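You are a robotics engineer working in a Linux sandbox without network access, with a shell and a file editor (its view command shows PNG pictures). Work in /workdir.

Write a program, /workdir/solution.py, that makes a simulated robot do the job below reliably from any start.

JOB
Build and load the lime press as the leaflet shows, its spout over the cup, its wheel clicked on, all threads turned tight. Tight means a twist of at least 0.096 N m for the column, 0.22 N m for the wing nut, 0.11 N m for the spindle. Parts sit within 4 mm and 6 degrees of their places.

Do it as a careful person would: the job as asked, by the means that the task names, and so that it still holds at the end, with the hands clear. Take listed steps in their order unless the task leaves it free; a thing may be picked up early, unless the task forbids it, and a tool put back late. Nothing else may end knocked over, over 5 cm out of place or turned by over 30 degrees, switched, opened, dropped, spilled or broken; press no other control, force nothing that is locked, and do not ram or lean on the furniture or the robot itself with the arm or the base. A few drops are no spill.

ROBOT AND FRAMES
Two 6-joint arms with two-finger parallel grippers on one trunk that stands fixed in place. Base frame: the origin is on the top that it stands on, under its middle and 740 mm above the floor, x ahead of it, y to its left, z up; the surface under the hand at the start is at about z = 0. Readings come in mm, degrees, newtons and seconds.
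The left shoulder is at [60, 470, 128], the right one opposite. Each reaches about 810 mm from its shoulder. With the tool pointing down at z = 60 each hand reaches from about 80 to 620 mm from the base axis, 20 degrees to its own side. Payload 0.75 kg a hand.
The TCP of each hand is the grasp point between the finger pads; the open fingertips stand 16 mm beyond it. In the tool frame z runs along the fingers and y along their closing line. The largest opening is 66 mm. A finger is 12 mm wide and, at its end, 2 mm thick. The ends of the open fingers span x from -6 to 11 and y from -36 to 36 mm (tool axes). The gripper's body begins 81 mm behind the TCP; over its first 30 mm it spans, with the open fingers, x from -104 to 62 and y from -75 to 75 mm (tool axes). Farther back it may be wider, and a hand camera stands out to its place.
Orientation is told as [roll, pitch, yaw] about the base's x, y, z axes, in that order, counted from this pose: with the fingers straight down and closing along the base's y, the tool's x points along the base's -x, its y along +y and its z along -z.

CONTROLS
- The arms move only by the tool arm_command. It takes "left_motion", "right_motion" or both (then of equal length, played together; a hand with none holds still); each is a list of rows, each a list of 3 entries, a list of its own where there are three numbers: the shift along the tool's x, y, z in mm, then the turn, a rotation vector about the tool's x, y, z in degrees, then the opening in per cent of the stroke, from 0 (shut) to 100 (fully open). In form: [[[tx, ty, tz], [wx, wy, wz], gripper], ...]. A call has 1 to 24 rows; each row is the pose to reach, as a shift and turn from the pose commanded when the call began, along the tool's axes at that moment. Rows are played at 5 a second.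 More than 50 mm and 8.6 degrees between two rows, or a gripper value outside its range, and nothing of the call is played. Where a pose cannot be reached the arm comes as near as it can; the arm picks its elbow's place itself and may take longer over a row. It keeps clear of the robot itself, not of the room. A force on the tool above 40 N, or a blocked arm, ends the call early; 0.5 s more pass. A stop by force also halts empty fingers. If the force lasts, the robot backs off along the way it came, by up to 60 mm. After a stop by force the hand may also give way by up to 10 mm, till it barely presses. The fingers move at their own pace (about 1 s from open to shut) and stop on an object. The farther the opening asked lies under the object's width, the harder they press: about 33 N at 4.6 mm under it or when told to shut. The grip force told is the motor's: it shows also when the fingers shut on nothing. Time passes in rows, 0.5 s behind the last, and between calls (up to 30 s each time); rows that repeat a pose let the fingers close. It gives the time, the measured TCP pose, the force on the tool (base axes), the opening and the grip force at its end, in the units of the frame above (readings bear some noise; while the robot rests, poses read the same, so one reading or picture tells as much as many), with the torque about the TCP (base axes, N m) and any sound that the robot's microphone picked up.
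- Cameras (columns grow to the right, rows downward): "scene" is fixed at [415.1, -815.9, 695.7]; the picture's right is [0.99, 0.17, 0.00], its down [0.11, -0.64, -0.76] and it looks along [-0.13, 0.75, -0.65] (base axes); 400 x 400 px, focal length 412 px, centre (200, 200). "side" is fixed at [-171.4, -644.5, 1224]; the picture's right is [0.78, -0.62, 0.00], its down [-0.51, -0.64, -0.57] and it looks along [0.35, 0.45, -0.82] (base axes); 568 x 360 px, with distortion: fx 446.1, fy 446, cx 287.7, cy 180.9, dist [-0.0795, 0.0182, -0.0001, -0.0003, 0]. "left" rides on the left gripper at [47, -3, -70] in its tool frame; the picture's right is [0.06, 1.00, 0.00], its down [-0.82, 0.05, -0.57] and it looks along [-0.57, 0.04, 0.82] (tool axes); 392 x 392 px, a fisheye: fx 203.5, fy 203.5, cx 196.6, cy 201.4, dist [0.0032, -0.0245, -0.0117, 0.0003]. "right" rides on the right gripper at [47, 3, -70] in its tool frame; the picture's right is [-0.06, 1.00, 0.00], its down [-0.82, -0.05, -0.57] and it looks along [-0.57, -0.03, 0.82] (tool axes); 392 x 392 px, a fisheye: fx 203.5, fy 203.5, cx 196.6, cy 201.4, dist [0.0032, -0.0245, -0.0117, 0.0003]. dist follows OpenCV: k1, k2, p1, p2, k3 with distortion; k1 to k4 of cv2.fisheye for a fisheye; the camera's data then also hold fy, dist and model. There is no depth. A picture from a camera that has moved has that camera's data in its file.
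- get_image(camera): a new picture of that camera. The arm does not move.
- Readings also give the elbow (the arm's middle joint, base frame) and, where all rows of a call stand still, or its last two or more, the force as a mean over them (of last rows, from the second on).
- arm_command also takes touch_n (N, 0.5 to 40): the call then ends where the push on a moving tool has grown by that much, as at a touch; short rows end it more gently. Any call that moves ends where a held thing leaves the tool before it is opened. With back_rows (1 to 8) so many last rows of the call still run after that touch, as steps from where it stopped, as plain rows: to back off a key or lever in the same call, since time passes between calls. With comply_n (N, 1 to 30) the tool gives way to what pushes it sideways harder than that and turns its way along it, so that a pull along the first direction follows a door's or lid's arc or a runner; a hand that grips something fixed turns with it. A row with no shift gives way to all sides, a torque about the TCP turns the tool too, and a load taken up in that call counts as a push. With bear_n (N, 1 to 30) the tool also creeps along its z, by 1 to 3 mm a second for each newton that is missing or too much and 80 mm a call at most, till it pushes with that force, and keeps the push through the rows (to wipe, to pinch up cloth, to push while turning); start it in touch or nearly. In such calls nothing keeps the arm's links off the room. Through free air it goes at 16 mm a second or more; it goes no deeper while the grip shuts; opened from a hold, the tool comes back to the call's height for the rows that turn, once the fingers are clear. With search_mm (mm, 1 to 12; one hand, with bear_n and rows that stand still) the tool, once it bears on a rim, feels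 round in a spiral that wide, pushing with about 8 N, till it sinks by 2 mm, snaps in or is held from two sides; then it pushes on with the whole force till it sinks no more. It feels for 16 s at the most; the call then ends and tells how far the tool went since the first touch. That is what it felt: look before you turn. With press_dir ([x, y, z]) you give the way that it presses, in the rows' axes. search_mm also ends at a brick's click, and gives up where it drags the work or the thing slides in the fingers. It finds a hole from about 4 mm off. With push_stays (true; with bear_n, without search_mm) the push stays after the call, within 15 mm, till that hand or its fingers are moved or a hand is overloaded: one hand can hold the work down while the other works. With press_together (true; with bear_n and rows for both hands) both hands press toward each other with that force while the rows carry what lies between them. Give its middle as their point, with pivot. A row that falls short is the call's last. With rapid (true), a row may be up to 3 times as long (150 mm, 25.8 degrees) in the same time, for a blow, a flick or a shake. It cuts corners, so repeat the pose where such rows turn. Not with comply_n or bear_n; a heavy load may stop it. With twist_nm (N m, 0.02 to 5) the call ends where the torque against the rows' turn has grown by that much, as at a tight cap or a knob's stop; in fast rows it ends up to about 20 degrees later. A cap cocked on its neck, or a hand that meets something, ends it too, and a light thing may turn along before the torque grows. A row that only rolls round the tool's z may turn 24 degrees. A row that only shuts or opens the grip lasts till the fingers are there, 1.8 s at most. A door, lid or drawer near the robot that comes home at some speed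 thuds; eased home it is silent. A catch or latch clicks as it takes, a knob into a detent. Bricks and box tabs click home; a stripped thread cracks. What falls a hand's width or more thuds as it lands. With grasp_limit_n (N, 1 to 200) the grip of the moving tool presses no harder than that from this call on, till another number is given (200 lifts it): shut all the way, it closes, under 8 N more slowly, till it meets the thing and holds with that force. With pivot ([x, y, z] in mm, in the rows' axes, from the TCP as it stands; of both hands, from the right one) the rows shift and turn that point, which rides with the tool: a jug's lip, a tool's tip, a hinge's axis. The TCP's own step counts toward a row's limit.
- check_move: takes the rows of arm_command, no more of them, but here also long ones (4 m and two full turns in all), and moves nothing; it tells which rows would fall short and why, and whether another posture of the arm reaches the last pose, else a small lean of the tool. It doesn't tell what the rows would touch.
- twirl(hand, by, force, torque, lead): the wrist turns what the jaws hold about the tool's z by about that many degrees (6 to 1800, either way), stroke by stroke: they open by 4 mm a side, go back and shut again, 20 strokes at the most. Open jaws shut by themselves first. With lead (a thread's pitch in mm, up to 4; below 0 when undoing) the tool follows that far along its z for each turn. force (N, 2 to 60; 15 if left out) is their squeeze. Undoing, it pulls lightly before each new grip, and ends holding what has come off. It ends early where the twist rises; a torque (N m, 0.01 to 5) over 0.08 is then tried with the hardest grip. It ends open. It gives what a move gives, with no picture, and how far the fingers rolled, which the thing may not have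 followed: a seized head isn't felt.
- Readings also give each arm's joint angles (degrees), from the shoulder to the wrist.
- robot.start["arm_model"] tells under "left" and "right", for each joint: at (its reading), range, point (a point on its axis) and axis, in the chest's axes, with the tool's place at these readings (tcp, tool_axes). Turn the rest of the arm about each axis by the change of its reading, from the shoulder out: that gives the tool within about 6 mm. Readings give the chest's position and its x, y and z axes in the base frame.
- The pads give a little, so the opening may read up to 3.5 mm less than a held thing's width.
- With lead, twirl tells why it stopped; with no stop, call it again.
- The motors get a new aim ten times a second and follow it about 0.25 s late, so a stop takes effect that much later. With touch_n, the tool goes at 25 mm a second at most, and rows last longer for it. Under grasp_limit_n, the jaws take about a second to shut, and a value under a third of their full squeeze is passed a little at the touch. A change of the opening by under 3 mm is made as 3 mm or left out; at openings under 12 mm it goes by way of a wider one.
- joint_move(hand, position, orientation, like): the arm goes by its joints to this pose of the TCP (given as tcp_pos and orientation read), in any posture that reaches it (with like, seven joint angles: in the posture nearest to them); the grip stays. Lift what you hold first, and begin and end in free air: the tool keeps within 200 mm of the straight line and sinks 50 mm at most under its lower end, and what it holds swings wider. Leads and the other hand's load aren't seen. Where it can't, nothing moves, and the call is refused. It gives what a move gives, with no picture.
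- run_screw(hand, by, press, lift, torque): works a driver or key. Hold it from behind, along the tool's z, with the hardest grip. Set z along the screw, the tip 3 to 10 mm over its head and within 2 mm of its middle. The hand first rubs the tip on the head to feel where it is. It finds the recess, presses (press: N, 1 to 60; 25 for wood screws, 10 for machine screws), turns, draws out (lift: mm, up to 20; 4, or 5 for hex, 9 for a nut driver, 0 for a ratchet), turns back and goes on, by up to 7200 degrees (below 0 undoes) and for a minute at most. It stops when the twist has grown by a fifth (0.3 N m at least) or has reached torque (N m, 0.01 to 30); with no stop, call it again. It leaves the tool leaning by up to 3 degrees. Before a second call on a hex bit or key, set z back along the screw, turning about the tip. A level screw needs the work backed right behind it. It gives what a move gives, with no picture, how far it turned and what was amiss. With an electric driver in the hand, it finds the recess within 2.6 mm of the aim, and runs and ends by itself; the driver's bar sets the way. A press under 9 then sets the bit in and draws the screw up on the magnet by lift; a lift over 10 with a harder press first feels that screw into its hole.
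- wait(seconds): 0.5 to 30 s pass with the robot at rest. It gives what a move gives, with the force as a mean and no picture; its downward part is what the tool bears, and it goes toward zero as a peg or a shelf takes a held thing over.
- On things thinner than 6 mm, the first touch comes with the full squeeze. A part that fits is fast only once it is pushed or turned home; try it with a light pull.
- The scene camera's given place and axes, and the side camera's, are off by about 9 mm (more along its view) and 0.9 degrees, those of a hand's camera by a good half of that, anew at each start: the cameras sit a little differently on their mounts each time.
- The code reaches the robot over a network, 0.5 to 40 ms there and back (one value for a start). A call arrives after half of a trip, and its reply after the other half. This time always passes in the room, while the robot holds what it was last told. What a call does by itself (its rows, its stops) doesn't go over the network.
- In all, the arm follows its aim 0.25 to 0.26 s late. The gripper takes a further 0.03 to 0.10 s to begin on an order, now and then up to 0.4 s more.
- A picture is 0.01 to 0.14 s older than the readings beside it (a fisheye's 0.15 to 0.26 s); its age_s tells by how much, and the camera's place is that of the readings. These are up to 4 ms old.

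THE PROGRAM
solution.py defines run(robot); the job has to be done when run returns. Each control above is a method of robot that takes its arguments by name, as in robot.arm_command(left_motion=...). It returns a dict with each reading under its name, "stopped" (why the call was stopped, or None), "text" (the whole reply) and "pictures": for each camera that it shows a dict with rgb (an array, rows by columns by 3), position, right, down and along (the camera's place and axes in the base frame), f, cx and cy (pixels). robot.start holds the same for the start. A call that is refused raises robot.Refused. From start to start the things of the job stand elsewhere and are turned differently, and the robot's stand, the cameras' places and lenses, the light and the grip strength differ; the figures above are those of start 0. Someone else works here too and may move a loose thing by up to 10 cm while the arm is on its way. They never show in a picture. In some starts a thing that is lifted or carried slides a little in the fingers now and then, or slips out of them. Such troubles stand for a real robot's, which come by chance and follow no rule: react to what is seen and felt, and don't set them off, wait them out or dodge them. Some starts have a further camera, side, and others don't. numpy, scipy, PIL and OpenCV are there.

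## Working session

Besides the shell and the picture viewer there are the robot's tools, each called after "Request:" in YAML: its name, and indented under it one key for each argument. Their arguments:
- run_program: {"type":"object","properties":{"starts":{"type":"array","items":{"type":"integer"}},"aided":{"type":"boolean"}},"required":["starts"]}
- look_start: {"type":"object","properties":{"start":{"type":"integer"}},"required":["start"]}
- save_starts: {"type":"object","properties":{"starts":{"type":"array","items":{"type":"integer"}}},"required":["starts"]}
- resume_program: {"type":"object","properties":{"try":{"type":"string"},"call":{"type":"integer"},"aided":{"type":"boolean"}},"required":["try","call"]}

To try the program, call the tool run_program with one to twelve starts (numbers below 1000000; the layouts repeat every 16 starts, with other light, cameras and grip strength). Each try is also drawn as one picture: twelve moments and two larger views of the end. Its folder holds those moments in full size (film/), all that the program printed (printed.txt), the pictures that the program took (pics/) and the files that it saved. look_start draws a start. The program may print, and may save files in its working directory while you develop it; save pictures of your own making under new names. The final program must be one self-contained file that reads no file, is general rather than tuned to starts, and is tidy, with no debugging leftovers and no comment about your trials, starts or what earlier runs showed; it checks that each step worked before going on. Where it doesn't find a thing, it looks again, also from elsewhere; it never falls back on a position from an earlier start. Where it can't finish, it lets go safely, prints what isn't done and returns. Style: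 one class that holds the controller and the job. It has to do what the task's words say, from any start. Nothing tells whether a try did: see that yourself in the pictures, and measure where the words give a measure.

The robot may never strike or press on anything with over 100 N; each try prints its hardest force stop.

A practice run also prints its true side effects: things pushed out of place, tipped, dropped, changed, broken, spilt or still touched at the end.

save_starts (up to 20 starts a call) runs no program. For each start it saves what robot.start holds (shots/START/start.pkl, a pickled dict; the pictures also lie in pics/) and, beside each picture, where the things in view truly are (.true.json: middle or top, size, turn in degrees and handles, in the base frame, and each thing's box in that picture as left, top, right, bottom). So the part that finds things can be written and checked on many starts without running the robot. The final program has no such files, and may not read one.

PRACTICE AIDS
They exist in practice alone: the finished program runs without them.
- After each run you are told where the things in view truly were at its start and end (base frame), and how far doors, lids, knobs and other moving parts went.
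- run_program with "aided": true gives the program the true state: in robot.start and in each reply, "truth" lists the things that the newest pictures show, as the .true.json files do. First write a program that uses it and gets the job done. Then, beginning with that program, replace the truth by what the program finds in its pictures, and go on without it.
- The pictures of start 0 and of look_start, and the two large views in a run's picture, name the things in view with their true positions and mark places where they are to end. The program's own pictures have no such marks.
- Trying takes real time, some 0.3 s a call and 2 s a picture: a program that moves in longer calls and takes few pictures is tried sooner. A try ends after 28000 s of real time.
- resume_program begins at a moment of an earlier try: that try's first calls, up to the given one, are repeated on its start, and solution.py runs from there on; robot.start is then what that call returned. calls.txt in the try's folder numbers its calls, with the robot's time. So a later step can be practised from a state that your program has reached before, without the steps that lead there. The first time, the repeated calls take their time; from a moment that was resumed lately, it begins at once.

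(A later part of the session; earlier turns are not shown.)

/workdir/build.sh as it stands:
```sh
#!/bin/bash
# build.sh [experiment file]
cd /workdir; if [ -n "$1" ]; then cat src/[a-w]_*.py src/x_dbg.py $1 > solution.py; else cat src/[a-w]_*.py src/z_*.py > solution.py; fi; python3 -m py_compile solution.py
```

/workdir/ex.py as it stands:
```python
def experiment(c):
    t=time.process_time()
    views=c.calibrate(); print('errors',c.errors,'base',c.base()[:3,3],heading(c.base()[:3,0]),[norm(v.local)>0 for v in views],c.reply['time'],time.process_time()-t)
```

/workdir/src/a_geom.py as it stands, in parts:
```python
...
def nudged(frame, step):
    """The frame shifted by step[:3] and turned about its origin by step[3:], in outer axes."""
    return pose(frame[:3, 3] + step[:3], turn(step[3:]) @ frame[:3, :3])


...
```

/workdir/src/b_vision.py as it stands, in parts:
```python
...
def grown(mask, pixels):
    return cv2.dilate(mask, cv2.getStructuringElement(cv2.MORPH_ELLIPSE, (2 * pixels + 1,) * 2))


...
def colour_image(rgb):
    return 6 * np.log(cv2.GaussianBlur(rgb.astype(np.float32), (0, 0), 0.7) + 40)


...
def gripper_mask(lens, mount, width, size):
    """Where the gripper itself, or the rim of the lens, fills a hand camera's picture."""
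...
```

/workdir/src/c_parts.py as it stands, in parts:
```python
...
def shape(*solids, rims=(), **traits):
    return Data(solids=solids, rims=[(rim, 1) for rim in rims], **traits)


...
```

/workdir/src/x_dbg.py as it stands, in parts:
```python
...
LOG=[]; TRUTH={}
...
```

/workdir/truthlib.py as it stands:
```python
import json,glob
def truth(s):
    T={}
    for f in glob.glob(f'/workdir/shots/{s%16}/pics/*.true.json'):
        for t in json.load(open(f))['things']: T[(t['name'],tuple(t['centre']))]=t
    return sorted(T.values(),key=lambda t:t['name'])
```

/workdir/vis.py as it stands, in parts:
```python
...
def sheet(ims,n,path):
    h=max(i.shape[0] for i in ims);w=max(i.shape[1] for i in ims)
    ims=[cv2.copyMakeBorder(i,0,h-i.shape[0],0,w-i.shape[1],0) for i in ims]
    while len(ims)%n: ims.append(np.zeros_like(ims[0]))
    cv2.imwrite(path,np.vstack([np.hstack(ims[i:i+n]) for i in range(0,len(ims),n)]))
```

Request:
run_program:
  starts: [0,1,2,3,4,5,6,7,8,9,10,11]
  aided: true

```text
start 0: the program ran to its end; ended at 62 s after 50 calls; force stops 0; side effects: none; picture: runs/008_start0/film.png
truly, at the start (base frame, mm): red press base middle [306.0, -30.0, 30.0], turned -90.0 degrees; blue juice cup middle [201.0, 385.0, 18.0], turned -132.0 degrees; juice pan middle [424.0, 347.0, 21.0], turned -123.0 degrees; black drain disc middle [278.0, 328.0, 14.0], turned -166.0 degrees; steel basket middle [445.0, 132.0, 41.0], turned 180.0 degrees; lime slice middle [122.0, 271.0, 6.0], turned -13.0 degrees; lime slice middle [226.0, 148.0, 16.0], turned 130.0 degrees; wooden plunger middle [313.0, 165.0, 38.0], turned -90.0 degrees; red crossbar middle [349.0, -286.0, 31.0], turned -89.0 degrees; washer middle [282.0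, -199.0, 22.0], turned -89.0 degrees; washer middle [222.0, -200.0, 22.0], turned -89.0 degrees; column middle [418.0, -201.0, 94.0], turned -89.0 degrees; wing nut middle [387.0, -327.0, 18.0], turned 55.0 degrees; column middle [418.0, -260.0, 94.0], turned -89.0 degrees; wing nut middle [192.0, -387.0, 18.0], turned -53.0 degrees; spindle middle [544.0, -387.0, 12.0], turned -58.0 degrees
truly, at the end (base frame, mm): red press base middle [306.0, -30.0, 30.0], turned -90.0 degrees; blue juice cup middle [201.0, 385.0, 18.0], turned -132.0 degrees; juice pan middle [424.0, 347.0, 21.0], turned -123.0 degrees; black drain disc middle [278.0, 328.0, 14.0], turned -166.0 degrees; steel basket middle [445.0, 132.0, 41.0], turned 180.0 degrees; lime slice middle [122.0, 271.0, 6.0], turned -13.0 degrees; lime slice middle [226.0, 148.0, 16.0], turned 130.0 degrees; wooden plunger middle [313.0, 165.0, 38.0], turned -90.0 degrees; red crossbar middle [349.0, -286.0, 31.0], turned -89.0 degrees; washer middle [282.0, -199.0, 22.0], turned -89.0 degrees; washer middle [222.0, -200.0, 22.0], turned -89.0 degrees; column middle [418.0, -201.0, 94.0], turned -89.0 degrees; wing nut middle [387.0, -327.0, 18.0], turned 55.0 degrees; column middle [418.0, -260.0, 94.0], turned -89.0 degrees; wing nut middle [192.0, -387.0, 18.0], turned -53.0 degrees; spindle middle [544.0, -387.0, 12.0], turned -58.0 degrees
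errors [  0.1  -0.3   0.4   1.4  -0.6   3.    5.8   2.7 -10.4  -0.5   0.3  -0.2  -0.5  -0.4  -0.2   2.9  -2.    2.7  -5.3   0.6   4.5  -0.2  -0.2   0.4  -0.4  19.9   0.2] base [311.6 -26.1   0. ] 0.20559828531606314 [False, False, False, False, True, True, True, False, True, True, True, True, True, True, True, True] 62.1 1.250309601

start 1: the program ran to its end; ended at 64 s after 50 calls; force stops 0; side effects: none; picture: runs/008_start1/film.png
truly, at the start (base frame, mm): red press base middle [356.0, -30.0, 30.0], turned -90.0 degrees; blue juice cup middle [185.0, 343.0, 18.0], turned -59.0 degrees; juice pan middle [503.0, 354.0, 19.0], turned -152.0 degrees; black drain disc middle [394.0, 328.0, 14.0], turned -31.0 degrees; steel basket middle [493.0, 156.0, 41.0], turned -81.0 degrees; lime slice middle [254.0, 371.0, 6.0], turned -82.0 degrees; lime slice middle [276.0, 148.0, 16.0], turned 130.0 degrees; wooden plunger middle [363.0, 165.0, 38.0], turned -90.0 degrees; red crossbar middle [401.0, -285.0, 31.0], turned -90.0 degrees; washer middle [336.0, -197.0, 22.0], turned -90.0 degrees; washer middle [276.0, -197.0, 22.0], turned -90.0 degrees; column middle [471.0, -200.0, 94.0], turned -90.0 degrees; wing nut middle [515.0, -272.0, 9.0], turned 1.0 degrees; column middle [471.0, -260.0, 94.0], turned -90.0 degrees; wing nut middle [232.0, -394.0, 11.0], turned 102.0 degrees; spindle middle [457.0, -131.0, 12.0], turned 102.0 degrees
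truly, at the end (base frame, mm): red press base middle [356.0, -30.0, 30.0], turned -90.0 degrees; blue juice cup middle [185.0, 343.0, 18.0], turned -59.0 degrees; juice pan middle [503.0, 354.0, 19.0], turned -152.0 degrees; black drain disc middle [394.0, 328.0, 14.0], turned -31.0 degrees; steel basket middle [493.0, 156.0, 41.0], turned -81.0 degrees; lime slice middle [254.0, 371.0, 6.0], turned -82.0 degrees; lime slice middle [276.0, 148.0, 16.0], turned 130.0 degrees; wooden plunger middle [363.0, 165.0, 38.0], turned -90.0 degrees; red crossbar middle [401.0, -285.0, 31.0], turned -90.0 degrees; washer middle [336.0, -197.0, 22.0], turned -90.0 degrees; washer middle [276.0, -197.0, 22.0], turned -90.0 degrees; column middle [471.0, -200.0, 94.0], turned -90.0 degrees; wing nut middle [515.0, -272.0, 9.0], turned 1.0 degrees; column middle [471.0, -260.0, 94.0], turned -90.0 degrees; wing nut middle [232.0, -394.0, 11.0], turned 102.0 degrees; spindle middle [457.0, -131.0, 12.0], turned 102.0 degrees
errors [ -0.5  -0.4   0.2   2.1   0.6   1.8   4.5  -0.6 -13.4   0.1   0.5   0.4  -0.2  -0.2  -0.    1.4   0.1  -0.8   4.3   1.9  -2.3  -0.3   0.1   0.3  -9.2  10.6   0.2] base [354.8 -27.4   0. ] 0.18787935886765578 [True, False, False, False, True, True, False, False, True, True, True, True, True, True, True, True] 63.8 1.334474547

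start 2: the program ran to its end; ended at 64 s after 50 calls; force stops 0; side effects: none; picture: runs/008_start2/film.png
truly, at the start (base frame, mm): red press base middle [306.0, -30.0, 30.0], turned -90.0 degrees; blue juice cup middle [221.0, 305.0, 28.0], turned -90.0 degrees; juice pan middle [436.0, 290.0, 24.0], turned 146.0 degrees; black drain disc middle [292.0, 307.0, 14.0], turned -100.0 degrees; steel basket middle [415.0, 165.0, 41.0], turned -63.0 degrees; lime slice middle [127.0, 263.0, 6.0], turned -168.0 degrees; lime slice middle [226.0, 148.0, 16.0], turned 130.0 degrees; wooden plunger middle [313.0, 165.0, 38.0], turned -90.0 degrees; red crossbar middle [346.0, -291.0, 31.0], turned -94.0 degrees; washer middle [287.0, -199.0, 22.0], turned -94.0 degrees; washer middle [227.0, -195.0, 22.0], turned -94.0 degrees; column middle [421.0, -211.0, 94.0], turned -94.0 degrees; wing nut middle [282.0, -267.0, 20.0], turned -94.0 degrees; column middle [417.0, -271.0, 94.0], turned -94.0 degrees; wing nut middle [203.0, -371.0, 18.0], turned -89.0 degrees; spindle middle [453.0, -307.0, 15.0], turned 51.0 degrees
truly, at the end (base frame, mm): red press base middle [306.0, -30.0, 30.0], turned -90.0 degrees; blue juice cup middle [221.0, 305.0, 28.0], turned -90.0 degrees; juice pan middle [436.0, 290.0, 24.0], turned 146.0 degrees; black drain disc middle [292.0, 307.0, 14.0], turned -100.0 degrees; steel basket middle [415.0, 165.0, 41.0], turned -63.0 degrees; lime slice middle [127.0, 263.0, 6.0], turned -168.0 degrees; lime slice middle [226.0, 148.0, 16.0], turned 130.0 degrees; wooden plunger middle [313.0, 165.0, 38.0], turned -90.0 degrees; red crossbar middle [346.0, -291.0, 31.0], turned -94.0 degrees; washer middle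 [287.0, -199.0, 22.0], turned -94.0 degrees; washer middle [227.0, -195.0, 22.0], turned -94.0 degrees; column middle [421.0, -211.0, 94.0], turned -94.0 degrees; wing nut middle [282.0, -267.0, 20.0], turned -94.0 degrees; column middle [417.0, -271.0, 94.0], turned -94.0 degrees; wing nut middle [203.0, -371.0, 18.0], turned -89.0 degrees; spindle middle [453.0, -307.0, 15.0], turned 51.0 degrees
errors [  1.1  -0.8   0.1  -3.7   1.   -1.8   0.9   1.7   4.4  -0.   -0.2  -0.3  -0.6  -0.7   0.1   1.3   1.5  -1.5  -1.3  -0.8   4.7  -0.2  -0.    0.2 -19.5 -18.4  -0.1] base [302.5 -30.4   0. ] -0.11430193608057611 [True, False, False, True, True, True, True, False, True, True, True, True, True, True, True, True] 63.9 1.364001569

start 3: the program ran to its end; ended at 63 s after 50 calls; force stops 0; side effects: none; picture: runs/008_start3/film.png
truly, at the start (base frame, mm): red press base middle [356.0, 20.0, 30.0], turned -90.0 degrees; blue juice cup middle [198.0, 298.0, 18.0], turned 52.0 degrees; juice pan middle [505.0, 312.0, 24.0], turned -29.0 degrees; black drain disc middle [363.0, 336.0, 14.0], turned -91.0 degrees; steel basket middle [470.0, 197.0, 41.0], turned -91.0 degrees; lime slice middle [242.0, 483.0, 6.0], turned 4.0 degrees; lime slice middle [290.0, 188.0, 16.0], turned 129.0 degrees; wooden plunger middle [377.0, 204.0, 38.0], turned -91.0 degrees; red crossbar middle [401.0, -235.0, 31.0], turned -90.0 degrees; washer middle [336.0, -147.0, 22.0], turned -90.0 degrees; washer middle [276.0, -147.0, 22.0], turned -90.0 degrees; column middle [471.0, -150.0, 94.0], turned -90.0 degrees; wing nut middle [336.0, -215.0, 20.0], turned -90.0 degrees; column middle [471.0, -210.0, 94.0], turned -90.0 degrees; wing nut middle [276.0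, -215.0, 20.0], turned -90.0 degrees; spindle middle [492.0, -356.0, 19.0], turned -125.0 degrees
truly, at the end (base frame, mm): red press base middle [356.0, 20.0, 30.0], turned -90.0 degrees; blue juice cup middle [198.0, 298.0, 18.0], turned 52.0 degrees; juice pan middle [505.0, 312.0, 24.0], turned -29.0 degrees; black drain disc middle [363.0, 336.0, 14.0], turned -91.0 degrees; steel basket middle [470.0, 197.0, 41.0], turned -91.0 degrees; lime slice middle [242.0, 483.0, 6.0], turned 4.0 degrees; lime slice middle [290.0, 188.0, 16.0], turned 129.0 degrees; wooden plunger middle [377.0, 204.0, 38.0], turned -91.0 degrees; red crossbar middle [401.0, -235.0, 31.0], turned -90.0 degrees; washer middle [336.0, -147.0, 22.0], turned -90.0 degrees; washer middle [276.0, -147.0, 22.0], turned -90.0 degrees; column middle [471.0, -150.0, 94.0], turned -90.0 degrees; wing nut middle [336.0, -215.0, 20.0], turned -90.0 degrees; column middle [471.0, -210.0, 94.0], turned -90.0 degrees; wing nut middle [276.0, -215.0, 20.0], turned -90.0 degrees; spindle middle [492.0, -356.0, 19.0], turned -125.0 degrees
errors [  1.4  -0.6   0.2  -3.4   2.3   0.   -0.8   3.4   1.6  -0.7  -0.2   0.1  -0.3  -0.4   0.1   1.4   1.6  -0.2   2.1  -5.9   1.3   0.4  -0.1  -0.  -17.6  -3.4  -0.4] base [350.4  18.6   0. ] -0.428084936791421 [False, False, False, False, True, False, False, True, True, True, True, True, True, True, True, True] 63.3 1.251052333

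start 4: the program ran to its end; ended at 63 s after 50 calls; force stops 0; side effects: none; picture: runs/008_start4/film.png
truly, at the start (base frame, mm): red press base middle [355.0, 70.0, 30.0], turned -90.0 degrees; blue juice cup middle [193.0, 352.0, 18.0], turned -63.0 degrees; juice pan middle [499.0, 379.0, 24.0], turned -110.0 degrees; black drain disc middle [346.0, 397.0, 14.0], turned -90.0 degrees; steel basket middle [487.0, 239.0, 41.0], turned -10.0 degrees; lime slice middle [276.0, 323.0, 16.0], turned 90.0 degrees; lime slice middle [276.0, 248.0, 16.0], turned 130.0 degrees; wooden plunger middle [363.0, 265.0, 38.0], turned -90.0 degrees; red crossbar middle [394.0, -181.0, 31.0], turned -93.0 degrees; washer middle [333.0, -90.0, 22.0], turned -93.0 degrees; washer middle [273.0, -87.0, 22.0], turned -93.0 degrees; column middle [468.0, -99.0, 94.0], turned -93.0 degrees; wing nut middle [424.0, -58.0, 9.0], turned 23.0 degrees; column middle [465.0, -159.0, 94.0], turned -93.0 degrees; wing nut middle [200.0, -265.0, 8.0], turned -157.0 degrees; spindle middle [543.0, -168.0, 12.0], turned 80.0 degrees
truly, at the end (base frame, mm): red press base middle [355.0, 70.0, 30.0], turned -90.0 degrees; blue juice cup middle [193.0, 352.0, 18.0], turned -63.0 degrees; juice pan middle [499.0, 379.0, 24.0], turned -110.0 degrees; black drain disc middle [346.0, 397.0, 14.0], turned -90.0 degrees; steel basket middle [487.0, 239.0, 41.0], turned -10.0 degrees; lime slice middle [276.0, 323.0, 16.0], turned 90.0 degrees; lime slice middle [276.0, 248.0, 16.0], turned 130.0 degrees; wooden plunger middle [363.0, 265.0, 38.0], turned -90.0 degrees; red crossbar middle [394.0, -181.0, 31.0], turned -93.0 degrees; washer middle [333.0, -90.0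, 22.0], turned -93.0 degrees; washer middle [273.0, -87.0, 22.0], turned -93.0 degrees; column middle [468.0, -99.0, 94.0], turned -93.0 degrees; wing nut middle [424.0, -58.0, 9.0], turned 23.0 degrees; column middle [465.0, -159.0, 94.0], turned -93.0 degrees; wing nut middle [200.0, -265.0, 8.0], turned -157.0 degrees; spindle middle [543.0, -168.0, 12.0], turned 80.0 degrees
errors [ -1.5   0.   -0.5   1.6  -2.3  -0.7   1.5  -2.    0.3  -0.5  -0.3   0.1   0.4  -0.2  -0.   -3.2   0.8  -4.4   3.4   2.1  -2.9  -0.    0.4   0.2   3.4 -19.8  -0.8] base [359.4  66.2   0. ] -0.8479160702037619 [True, True, False, False, True, True, False, False, True, True, True, True, True, True, True, True] 63.1 1.372495433

start 5: the program ran to its end; ended at 63 s after 50 calls; force stops 0; side effects: none; picture: runs/008_start5/film.png
truly, at the start (base frame, mm): red press base middle [355.0, 20.0, 30.0], turned -90.0 degrees; blue juice cup middle [219.0, 339.0, 18.0], turned 103.0 degrees; juice pan middle [483.0, 345.0, 24.0], turned 178.0 degrees; black drain disc middle [357.0, 340.0, 14.0], turned -94.0 degrees; steel basket middle [481.0, 173.0, 41.0], turned 82.0 degrees; lime slice middle [270.0, 463.0, 6.0], turned 81.0 degrees; lime slice middle [277.0, 195.0, 16.0], turned 126.0 degrees; wooden plunger middle [365.0, 207.0, 38.0], turned -94.0 degrees; red crossbar middle [401.0, -235.0, 31.0], turned -90.0 degrees; washer middle [336.0, -147.0, 22.0], turned -90.0 degrees; washer middle [276.0, -147.0, 22.0], turned -90.0 degrees; column middle [471.0, -150.0, 94.0], turned -90.0 degrees; wing nut middle [440.0, -308.0, 18.0], turned -87.0 degrees; column middle [471.0, -210.0, 94.0], turned -90.0 degrees; wing nut middle [276.0, -215.0, 20.0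], turned -90.0 degrees; spindle middle [402.0, -416.0, 12.0], turned 124.0 degrees
truly, at the end (base frame, mm): red press base middle [355.0, 20.0, 30.0], turned -90.0 degrees; blue juice cup middle [219.0, 339.0, 18.0], turned 103.0 degrees; juice pan middle [483.0, 345.0, 24.0], turned 178.0 degrees; black drain disc middle [357.0, 340.0, 14.0], turned -94.0 degrees; steel basket middle [481.0, 173.0, 41.0], turned 82.0 degrees; lime slice middle [270.0, 463.0, 6.0], turned 81.0 degrees; lime slice middle [277.0, 195.0, 16.0], turned 126.0 degrees; wooden plunger middle [365.0, 207.0, 38.0], turned -94.0 degrees; red crossbar middle [401.0, -235.0, 31.0], turned -90.0 degrees; washer middle [336.0, -147.0, 22.0], turned -90.0 degrees; washer middle [276.0, -147.0, 22.0], turned -90.0 degrees; column middle [471.0, -150.0, 94.0], turned -90.0 degrees; wing nut middle [440.0, -308.0, 18.0], turned -87.0 degrees; column middle [471.0, -210.0, 94.0], turned -90.0 degrees; wing nut middle [276.0, -215.0, 20.0], turned -90.0 degrees; spindle middle [402.0, -416.0, 12.0], turned 124.0 degrees
errors [-1.  -0.6  0.1  1.2 -1.2 -1.7 -6.8  5.   7.3 -0.6  0.1 -0.  -0.4 -0.6  0.3  1.3 -0.1 -0.8 -3.7 -0.7  2.   0.1 -0.3  0.3  1.6  0.9 -0.5] base [355.6  18.9   0. ] -0.5073460419680885 [True, False, False, True, True, False, False, True, True, True, True, True, True, True, True, True] 63.0 1.339587697

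start 6: the program ran to its end; ended at 63 s after 50 calls; force stops 0; side effects: none; picture: runs/008_start6/film.png
truly, at the start (base frame, mm): red press base middle [356.0, 20.0, 30.0], turned -90.0 degrees; blue juice cup middle [212.0, 359.0, 18.0], turned 158.0 degrees; juice pan middle [502.0, 357.0, 23.0], turned -25.0 degrees; black drain disc middle [346.0, 380.0, 14.0], turned -75.0 degrees; steel basket middle [482.0, 196.0, 41.0], turned 30.0 degrees; lime slice middle [235.0, 466.0, 6.0], turned -43.0 degrees; lime slice middle [281.0, 188.0, 16.0], turned 131.0 degrees; wooden plunger middle [367.0, 207.0, 38.0], turned -89.0 degrees; red crossbar middle [401.0, -235.0, 31.0], turned -90.0 degrees; washer middle [336.0, -147.0, 22.0], turned -90.0 degrees; washer middle [276.0, -147.0, 22.0], turned -90.0 degrees; column middle [471.0, -150.0, 94.0], turned -90.0 degrees; wing nut middle [448.0, -353.0, 18.0], turned 77.0 degrees; column middle [471.0, -210.0, 94.0], turned -90.0 degrees; wing nut middle [276.0, -215.0, 20.0], turned -90.0 degrees; spindle middle [484.0, -98.0, 12.0], turned 56.0 degrees
truly, at the end (base frame, mm): red press base middle [356.0, 20.0, 30.0], turned -90.0 degrees; blue juice cup middle [212.0, 359.0, 18.0], turned 158.0 degrees; juice pan middle [502.0, 357.0, 23.0], turned -25.0 degrees; black drain disc middle [346.0, 380.0, 14.0], turned -75.0 degrees; steel basket middle [482.0, 196.0, 41.0], turned 30.0 degrees; lime slice middle [235.0, 466.0, 6.0], turned -43.0 degrees; lime slice middle [281.0, 188.0, 16.0], turned 131.0 degrees; wooden plunger middle [367.0, 207.0, 38.0], turned -89.0 degrees; red crossbar middle [401.0, -235.0, 31.0], turned -90.0 degrees; washer middle [336.0, -147.0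, 22.0], turned -90.0 degrees; washer middle [276.0, -147.0, 22.0], turned -90.0 degrees; column middle [471.0, -150.0, 94.0], turned -90.0 degrees; wing nut middle [448.0, -353.0, 18.0], turned 77.0 degrees; column middle [471.0, -210.0, 94.0], turned -90.0 degrees; wing nut middle [276.0, -215.0, 20.0], turned -90.0 degrees; spindle middle [484.0, -98.0, 12.0], turned 56.0 degrees
errors [  0.4  -0.5   0.   -1.6   0.9  -2.3   1.4   1.7  -0.4   0.   -0.2  -0.    0.1  -0.1   0.1  -0.4   1.2  -5.3  -0.7   1.1   7.7   0.4   0.   -0.1 -13.1 -20.   -0.3] base [352.9  18.    0. ] -0.3382628169196794 [True, False, False, False, True, False, False, False, True, True, True, True, True, True, True, True] 62.6 1.267367385

start 7: the program ran to its end; ended at 63 s after 50 calls; force stops 0; side effects: none; picture: runs/008_start7/film.png
truly, at the start (base frame, mm): red press base middle [356.0, -80.0, 30.0], turned -90.0 degrees; blue juice cup middle [233.0, 335.0, 18.0], turned -98.0 degrees; juice pan middle [512.0, 223.0, 22.0], turned -135.0 degrees; black drain disc middle [346.0, 247.0, 14.0], turned -90.0 degrees; steel basket middle [477.0, 98.0, 41.0], turned 134.0 degrees; lime slice middle [193.0, 197.0, 6.0], turned 86.0 degrees; lime slice middle [276.0, 98.0, 16.0], turned 130.0 degrees; wooden plunger middle [363.0, 115.0, 38.0], turned -90.0 degrees; red crossbar middle [400.0, -361.0, 31.0], turned -86.0 degrees; washer middle [328.0, -278.0, 22.0], turned -86.0 degrees; washer middle [269.0, -282.0, 22.0], turned -86.0 degrees; column middle [463.0, -271.0, 94.0], turned -86.0 degrees; wing nut middle [333.0, -345.0, 20.0], turned -86.0 degrees; column middle [468.0, -331.0, 94.0], turned -86.0 degrees; wing nut middle [272.0, -453.0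, 18.0], turned 3.0 degrees; spindle middle [519.0, -378.0, 19.0], turned -21.0 degrees
truly, at the end (base frame, mm): red press base middle [356.0, -80.0, 30.0], turned -90.0 degrees; blue juice cup middle [233.0, 335.0, 18.0], turned -98.0 degrees; juice pan middle [512.0, 223.0, 22.0], turned -135.0 degrees; black drain disc middle [346.0, 247.0, 14.0], turned -90.0 degrees; steel basket middle [477.0, 98.0, 41.0], turned 134.0 degrees; lime slice middle [193.0, 197.0, 6.0], turned 86.0 degrees; lime slice middle [276.0, 98.0, 16.0], turned 130.0 degrees; wooden plunger middle [363.0, 115.0, 38.0], turned -90.0 degrees; red crossbar middle [400.0, -361.0, 31.0], turned -86.0 degrees; washer middle [328.0, -278.0, 22.0], turned -86.0 degrees; washer middle [269.0, -282.0, 22.0], turned -86.0 degrees; column middle [463.0, -271.0, 94.0], turned -86.0 degrees; wing nut middle [333.0, -345.0, 20.0], turned -86.0 degrees; column middle [468.0, -331.0, 94.0], turned -86.0 degrees; wing nut middle [272.0, -453.0, 18.0], turned 3.0 degrees; spindle middle [519.0, -378.0, 19.0], turned -21.0 degrees
errors [ 0.6 -0.5 -0.1 -0.8  1.9 -2.2 -0.6  5.8  5.  -0.  -0.7 -0.3  0.8 -0.4  0.  -1.8 -0.  -1.1  4.7 -6.6 -9.  -0.1 -0.6  0.   0.9 -8.3  0.3] base [354.9 -80.3   0. ] 0.3111021443026398 [True, False, False, False, True, True, False, False, True, True, True, True, True, True, True, True] 63.0 1.270736549

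start 8: the program ran to its end; ended at 65 s after 50 calls; force stops 0; side effects: none; picture: runs/008_start8/film.png
truly, at the start (base frame, mm): red press base middle [356.0, 20.0, 30.0], turned -90.0 degrees; blue juice cup middle [266.0, 416.0, 18.0], turned 77.0 degrees; juice pan middle [521.0, 360.0, 18.0], turned 106.0 degrees; black drain disc middle [336.0, 366.0, 14.0], turned -90.0 degrees; steel basket middle [478.0, 226.0, 41.0], turned -164.0 degrees; lime slice middle [160.0, 298.0, 6.0], turned -79.0 degrees; lime slice middle [269.0, 194.0, 16.0], turned 131.0 degrees; wooden plunger middle [356.0, 212.0, 38.0], turned -89.0 degrees; red crossbar middle [409.0, -250.0, 31.0], turned -94.0 degrees; washer middle [350.0, -157.0, 22.0], turned -94.0 degrees; washer middle [290.0, -153.0, 22.0], turned -94.0 degrees; column middle [485.0, -170.0, 94.0], turned -94.0 degrees; wing nut middle [346.0, -225.0, 20.0], turned -94.0 degrees; column middle [481.0, -229.0, 94.0], turned -94.0 degrees; wing nut middle [286.0, -221.0, 20.0], turned -94.0 degrees; spindle middle [411.0, -376.0, 19.0], turned -30.0 degrees
truly, at the end (base frame, mm): red press base middle [356.0, 20.0, 30.0], turned -90.0 degrees; blue juice cup middle [266.0, 416.0, 18.0], turned 77.0 degrees; juice pan middle [521.0, 360.0, 18.0], turned 106.0 degrees; black drain disc middle [336.0, 366.0, 14.0], turned -90.0 degrees; steel basket middle [478.0, 226.0, 41.0], turned -164.0 degrees; lime slice middle [160.0, 298.0, 6.0], turned -79.0 degrees; lime slice middle [269.0, 194.0, 16.0], turned 131.0 degrees; wooden plunger middle [356.0, 212.0, 38.0], turned -89.0 degrees; red crossbar middle [409.0, -250.0, 31.0], turned -94.0 degrees; washer middle [350.0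, -157.0, 22.0], turned -94.0 degrees; washer middle [290.0, -153.0, 22.0], turned -94.0 degrees; column middle [485.0, -170.0, 94.0], turned -94.0 degrees; wing nut middle [346.0, -225.0, 20.0], turned -94.0 degrees; column middle [481.0, -229.0, 94.0], turned -94.0 degrees; wing nut middle [286.0, -221.0, 20.0], turned -94.0 degrees; spindle middle [411.0, -376.0, 19.0], turned -30.0 degrees
errors [  0.3  -0.3  -0.   -0.7   1.4   0.8   4.3   1.1  -5.   -0.3  -0.2   0.3   1.7  -0.1  -0.2  -4.2  -0.2  -2.2  -2.    2.3   6.    0.2  -0.3   0.2  -4.5 -11.3   0.3] base [353.5  18.7   0. ] 0.30785770667372886 [True, False, False, False, True, True, False, False, True, True, True, True, True, True, True, True] 64.8 1.35953572

start 9: the program ran to its end; ended at 64 s after 50 calls; force stops 0; side effects: none; picture: runs/008_start9/film.png
truly, at the start (base frame, mm): red press base middle [306.0, -30.0, 30.0], turned -90.0 degrees; blue juice cup middle [204.0, 346.0, 28.0], turned -47.0 degrees; juice pan middle [459.0, 328.0, 21.0], turned -133.0 degrees; black drain disc middle [333.0, 342.0, 14.0], turned -13.0 degrees; steel basket middle [424.0, 204.0, 41.0], turned -166.0 degrees; lime slice middle [135.0, 268.0, 6.0], turned 6.0 degrees; lime slice middle [223.0, 151.0, 16.0], turned 128.0 degrees; wooden plunger middle [311.0, 166.0, 38.0], turned -92.0 degrees; red crossbar middle [348.0, -305.0, 31.0], turned -90.0 degrees; washer middle [283.0, -217.0, 22.0], turned -90.0 degrees; washer middle [223.0, -216.0, 22.0], turned -90.0 degrees; column middle [418.0, -220.0, 94.0], turned -90.0 degrees; wing nut middle [283.0, -285.0, 20.0], turned -90.0 degrees; column middle [418.0, -280.0, 94.0], turned -90.0 degrees; wing nut middle [168.0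, -410.0, 10.0], turned 86.0 degrees; spindle middle [423.0, -313.0, 22.0], turned 98.0 degrees
truly, at the end (base frame, mm): red press base middle [306.0, -30.0, 30.0], turned -90.0 degrees; blue juice cup middle [204.0, 346.0, 28.0], turned -47.0 degrees; juice pan middle [459.0, 328.0, 21.0], turned -133.0 degrees; black drain disc middle [333.0, 342.0, 14.0], turned -13.0 degrees; steel basket middle [424.0, 204.0, 41.0], turned -166.0 degrees; lime slice middle [135.0, 268.0, 6.0], turned 6.0 degrees; lime slice middle [223.0, 151.0, 16.0], turned 128.0 degrees; wooden plunger middle [311.0, 166.0, 38.0], turned -92.0 degrees; red crossbar middle [348.0, -305.0, 31.0], turned -90.0 degrees; washer middle [283.0, -217.0, 22.0], turned -90.0 degrees; washer middle [223.0, -216.0, 22.0], turned -90.0 degrees; column middle [418.0, -220.0, 94.0], turned -90.0 degrees; wing nut middle [283.0, -285.0, 20.0], turned -90.0 degrees; column middle [418.0, -280.0, 94.0], turned -90.0 degrees; wing nut middle [168.0, -410.0, 10.0], turned 86.0 degrees; spindle middle [423.0, -313.0, 22.0], turned 98.0 degrees
errors [-0.7 -0.1 -0.1  2.3  2.  -2.3 -8.   0.3  3.  -0.3 -0.2  0.   0.2 -0.3  0.2  0.2  1.5  0.9  0.7 -1.5 -0.6  0.4 -0.1  0.4 -4.6  9.  -0.2] base [299.4 -29.    0. ] -0.15622715220710992 [True, False, False, False, True, True, False, True, True, True, True, True, True, True, True, True] 63.9 1.367238304

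start 10: the program ran to its end; ended at 63 s after 50 calls; force stops 0; side effects: none; picture: runs/008_start10/film.png
truly, at the start (base frame, mm): red press base middle [356.0, -80.0, 30.0], turned -90.0 degrees; blue juice cup middle [195.0, 195.0, 18.0], turned 23.0 degrees; juice pan middle [506.0, 227.0, 24.0], turned -72.0 degrees; black drain disc middle [319.0, 298.0, 13.0], turned -1.0 degrees; steel basket middle [474.0, 89.0, 41.0], turned 2.0 degrees; lime slice middle [164.0, 314.0, 6.0], turned -27.0 degrees; lime slice middle [276.0, 98.0, 16.0], turned 130.0 degrees; wooden plunger middle [363.0, 115.0, 38.0], turned -90.0 degrees; red crossbar middle [401.0, -335.0, 31.0], turned -90.0 degrees; washer middle [336.0, -247.0, 22.0], turned -90.0 degrees; washer middle [276.0, -247.0, 22.0], turned -90.0 degrees; column middle [471.0, -250.0, 94.0], turned -90.0 degrees; wing nut middle [336.0, -315.0, 20.0], turned -90.0 degrees; column middle [471.0, -310.0, 94.0], turned -90.0 degrees; wing nut middle [214.0, -450.0, 8.0], turned 88.0 degrees; spindle middle [420.0, -462.0, 19.0], turned -31.0 degrees
truly, at the end (base frame, mm): red press base middle [356.0, -80.0, 30.0], turned -90.0 degrees; blue juice cup middle [195.0, 195.0, 18.0], turned 23.0 degrees; juice pan middle [506.0, 227.0, 24.0], turned -72.0 degrees; black drain disc middle [319.0, 298.0, 13.0], turned -1.0 degrees; steel basket middle [474.0, 89.0, 41.0], turned 2.0 degrees; lime slice middle [164.0, 314.0, 6.0], turned -27.0 degrees; lime slice middle [276.0, 98.0, 16.0], turned 130.0 degrees; wooden plunger middle [363.0, 115.0, 38.0], turned -90.0 degrees; red crossbar middle [401.0, -335.0, 31.0], turned -90.0 degrees; washer middle [336.0, -247.0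, 22.0], turned -90.0 degrees; washer middle [276.0, -247.0, 22.0], turned -90.0 degrees; column middle [471.0, -250.0, 94.0], turned -90.0 degrees; wing nut middle [336.0, -315.0, 20.0], turned -90.0 degrees; column middle [471.0, -310.0, 94.0], turned -90.0 degrees; wing nut middle [214.0, -450.0, 8.0], turned 88.0 degrees; spindle middle [420.0, -462.0, 19.0], turned -31.0 degrees
errors [ -0.8  -0.3  -0.2   0.2  -1.8   0.9  -3.    4.    4.7   0.2  -0.    0.1  -0.7  -0.3   0.    0.2   1.5   2.9  -2.7   0.7   3.6   0.4  -0.3   0.2   4.  -21.2  -0.6] base [356.  -83.2   0. ] -0.6243932406194266 [True, False, False, False, True, True, False, True, True, True, True, True, True, True, True, True] 62.8 1.353631907

start 11: the program ran to its end; ended at 63 s after 50 calls; force stops 0; side effects: none; picture: runs/008_start11/film.png
truly, at the start (base frame, mm): red press base middle [356.0, 20.0, 30.0], turned -90.0 degrees; blue juice cup middle [262.0, 419.0, 18.0], turned 0.0 degrees; juice pan middle [496.0, 355.0, 24.0], turned -46.0 degrees; black drain disc middle [354.0, 370.0, 14.0], turned 5.0 degrees; steel basket middle [470.0, 215.0, 41.0], turned -98.0 degrees; lime slice middle [193.0, 381.0, 6.0], turned -63.0 degrees; lime slice middle [276.0, 198.0, 16.0], turned 130.0 degrees; wooden plunger middle [363.0, 215.0, 38.0], turned -90.0 degrees; red crossbar middle [406.0, -253.0, 31.0], turned -89.0 degrees; washer middle [339.0, -166.0, 22.0], turned -89.0 degrees; washer middle [279.0, -167.0, 22.0], turned -89.0 degrees; column middle [474.0, -166.0, 94.0], turned -89.0 degrees; wing nut middle [393.0, -368.0, 18.0], turned -5.0 degrees; column middle [475.0, -226.0, 94.0], turned -89.0 degrees; wing nut middle [230.0, -301.0, 8.0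], turned -20.0 degrees; spindle middle [517.0, -293.0, 15.0], turned -104.0 degrees
truly, at the end (base frame, mm): red press base middle [356.0, 20.0, 30.0], turned -90.0 degrees; blue juice cup middle [262.0, 419.0, 18.0], turned 0.0 degrees; juice pan middle [496.0, 355.0, 24.0], turned -46.0 degrees; black drain disc middle [354.0, 370.0, 14.0], turned 5.0 degrees; steel basket middle [470.0, 215.0, 41.0], turned -98.0 degrees; lime slice middle [193.0, 381.0, 6.0], turned -63.0 degrees; lime slice middle [276.0, 198.0, 16.0], turned 130.0 degrees; wooden plunger middle [363.0, 215.0, 38.0], turned -90.0 degrees; red crossbar middle [406.0, -253.0, 31.0], turned -89.0 degrees; washer middle [339.0, -166.0, 22.0], turned -89.0 degrees; washer middle [279.0, -167.0, 22.0], turned -89.0 degrees; column middle [474.0, -166.0, 94.0], turned -89.0 degrees; wing nut middle [393.0, -368.0, 18.0], turned -5.0 degrees; column middle [475.0, -226.0, 94.0], turned -89.0 degrees; wing nut middle [230.0, -301.0, 8.0], turned -20.0 degrees; spindle middle [517.0, -293.0, 15.0], turned -104.0 degrees
errors [ -0.   -0.1   0.   -1.1   0.2   1.5   2.8  -3.3  -3.5  -1.    0.1   0.4   0.9  -0.    0.2  -3.    1.   -2.3  -8.9  -2.    8.1  -0.3  -0.    0.3 -13.6 -21.3  -0.3] base [352.4  16.7   0. ] -0.34182113540612025 [True, True, False, False, True, False, False, False, True, True, True, True, True, True, True, True] 63.4 1.314444242
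```

```bash
cd /workdir; ls runs; tail -qn3 runs/*_start*/printed.txt | tail -30 | cut -c1-420
```

```text
002_start0
003_start0
004_start0
005_start0
005_start3
005_start7
006_start0
007_start0
008_start0
008_start1
008_start10
008_start11
008_start2
008_start3
008_start4
008_start5
008_start6
008_start7
008_start8
008_start9
move right [455, -110, 190] -> [455.3, -112.9, 198.7] [0.9, -0.4, -0.9] None [] 0.87 21.2
move right [455, -110, 190] -> [456.2, -111.9, 192.4] [0.5, 0.0, -0.4] None [] 0.53 21.9
pic 0.41 ['stopped', 'text', 'taken', 'truth', 'pictures']
move right [ 543. -110.  175.] -> [541.0, -114.0, 173.8] [-0.8, -34.6, 0.1] None [-3.3, -3.1, -0.7]
move right [ 503. -110.  106.] -> [505.3, -104.9, 98.7] [-0.3, -34.5, 0.2] None [4.1, 3.3, 0.3]
move right [ 503. -110.  106.] -> [502.8, -108.7, 106.0] [0.1, -35.2, 0.0] None [2.9, 4.4, -0.5]
mv right [ 393.4 -269.   202.7] err [-66.3  57.9  25.8] [ 0.4 -4.4 22.8] None [-1.8, -0.5, -0.2] 75.3
mv right [ 360. -260.  240.] err [-66.   42.1  24.2] [ 0.4 -5.2 22.9] None [-1.5, -2.0, -1.9] 76.8
mv right [ 422.2 -258.5  212. ] err [-73.5  70.2  30.5] [ 0.3 -4.5 22.7] None [-2.2, -1.1, -1.5] 77.9
Refused: row 9 steps farther than a row can; nothing moved
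40 40.1 102.3
20 19.9 103.3
0 0.0 104.2
errors [  0.1  -0.3   0.4   1.4  -0.6   3.    5.8   2.7 -10.4  -0.5   0.3  -0.2  -0.5  -0.4  -0.2   2.9  -2.    2.7  -5.3   0.6   4.5  -0.2  -0.2   0.4  -0.4  19.9   0.2] base [311.6 -26.1   0. ] 0.20559828531606314 [False, False, False, False, True, True, True, False, True, True, True, True, True, True, True, True] 62.1 1.250309601
errors [ -0.5  -0.4   0.2   2.1   0.6   1.8   4.5  -0.6 -13.4   0.1   0.5   0.4  -0.2  -0.2  -0.    1.4   0.1  -0.8   4.3   1.9  -2.3  -0.3   0.1   0.3  -9.2  10.6   0.2] base [354.8 -27.4   0. ] 0.18787935886765578 [True, False, False, False, True, True, False, False, True, True, True, True, True, True, True, True] 63.8 1.334474547
errors [ -0.8  -0.3  -0.2   0.2  -1.8   0.9  -3.    4.    4.7   0.2  -0.    0.1  -0.7  -0.3   0.    0.2   1.5   2.9  -2.7   0.7   3.6   0.4  -0.3   0.2   4.  -21.2  -0.6] base [356.  -83.2   0. ] -0.6243932406194266 [True, False, False, False, True, True, False, True, True, True, True, True, True, True, True, True] 62.8 1.353631907
errors [ -0.   -0.1   0.   -1.1   0.2   1.5   2.8  -3.3  -3.5  -1.    0.1   0.4   0.9  -0.    0.2  -3.    1.   -2.3  -8.9  -2.    8.1  -0.3  -0.    0.3 -13.6 -21.3  -0.3] base [352.4  16.7   0. ] -0.34182113540612025 [True, True, False, False, True, False, False, False, True, True, True, True, True, True, True, True] 63.4 1.314444242
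errors [  1.1  -0.8   0.1  -3.7   1.   -1.8   0.9   1.7   4.4  -0.   -0.2  -0.3  -0.6  -0.7   0.1   1.3   1.5  -1.5  -1.3  -0.8   4.7  -0.2  -0.    0.2 -19.5 -18.4  -0.1] base [302.5 -30.4   0. ] -0.11430193608057611 [True, False, False, True, True, True, True, False, True, True, True, True, True, True, True, True] 63.9 1.364001569
errors [  1.4  -0.6   0.2  -3.4   2.3   0.   -0.8   3.4   1.6  -0.7  -0.2   0.1  -0.3  -0.4   0.1   1.4   1.6  -0.2   2.1  -5.9   1.3   0.4  -0.1  -0.  -17.6  -3.4  -0.4] base [350.4  18.6   0. ] -0.428084936791421 [False, False, False, False, True, False, False, True, True, True, True, True, True, True, True, True] 63.3 1.251052333
errors [ -1.5   0.   -0.5   1.6  -2.3  -0.7   1.5  -2.    0.3  -0.5  -0.3   0.1   0.4  -0.2  -0.   -3.2   0.8  -4.4   3.4   2.1  -2.9  -0.    0.4   0.2   3.4 -19.8  -0.8] base [359.4  66.2   0. ] -0.8479160702037619 [True, True, False, False, True, True, False, False, True, True, True, True, True, True, True, True] 63.1 1.372495433
errors [-1.  -0.6  0.1  1.2 -1.2 -1.7 -6.8  5.   7.3 -0.6  0.1 -0.  -0.4 -0.6  0.3  1.3 -0.1 -0.8 -3.7 -0.7  2.   0.1 -0.3  0.3  1.6  0.9 -0.5] base [355.6  18.9   0. ] -0.5073460419680885 [True, False, False, True, True, False, False, True, True, True, True, True, True, True, True, True] 63.0 1.339587697
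errors [  0.4  -0.5   0.   -1.6   0.9  -2.3   1.4   1.7  -0.4   0.   -0.2  -0.    0.1  -0.1   0.1  -0.4   1.2  -5.3  -0.7   1.1   7.7   0.4   0.   -0.1 -13.1 -20.   -0.3] base [352.9  18.    0. ] -0.3382628169196794 [True, False, False, False, True, False, False, False, True, True, True, True, True, True, True, True] 62.6 1.267367385
errors [ 0.6 -0.5 -0.1 -0.8  1.9 -2.2 -0.6  5.8  5.  -0.  -0.7 -0.3  0.8 -0.4  0.  -1.8 -0.  -1.1  4.7 -6.6 -9.  -0.1 -0.6  0.   0.9 -8.3  0.3] base [354.9 -80.3   0. ] 0.3111021443026398 [True, False, False, False, True, True, False, False, True, True, True, True, True, True, True, True] 63.0 1.270736549
errors [  0.3  -0.3  -0.   -0.7   1.4   0.8   4.3   1.1  -5.   -0.3  -0.2   0.3   1.7  -0.1  -0.2  -4.2  -0.2  -2.2  -2.    2.3   6.    0.2  -0.3   0.2  -4.5 -11.3   0.3] base [353.5  18.7   0. ] 0.30785770667372886 [True, False, False, False, True, True, False, False, True, True, True, True, True, True, True, True] 64.8 1.35953572
errors [-0.7 -0.1 -0.1  2.3  2.  -2.3 -8.   0.3  3.  -0.3 -0.2  0.   0.2 -0.3  0.2  0.2  1.5  0.9  0.7 -1.5 -0.6  0.4 -0.1  0.4 -4.6  9.  -0.2] base [299.4 -29.    0. ] -0.15622715220710992 [True, False, False, False, True, True, False, True, True, True, True, True, True, True, True, True] 63.9 1.367238304
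```

```bash
cd /workdir
cat >> dev.py <<'E'
from truthlib import truth
def load(path):
    L=pickle.load(open(f'/workdir/runs/{path}/log.pkl','rb'))
    for v in L.views:
        v.image=colour_image(v.rgb); v.blocked=grown(gripper_mask(v.lens,v.mount,v.width,v.rgb.shape[:2]),3)
    L.base=nudged(L.base_guess,np.r_[L.errors[24:26],0,0,0,L.errors[26]])
    return L
def up(v,g=.8): return np.ascontiguousarray((255*(v.rgb[::-1,::-1,::-1]/255.)**g).astype(np.uint8))
E
cat > t5.py <<'E'
from dev import *
L=load('008_start1'); ims=[]
for v in L.views[:8]:
    a=up(v); a[(v.blocked[::-1,::-1]>0)&(grown(1-v.blocked[::-1,::-1],1)>0)]=(0,255,0); ims.append(a[60:])
sheet(ims,4,'v/a.png')
E
python3 t5.py
```

```text
(no output)
```

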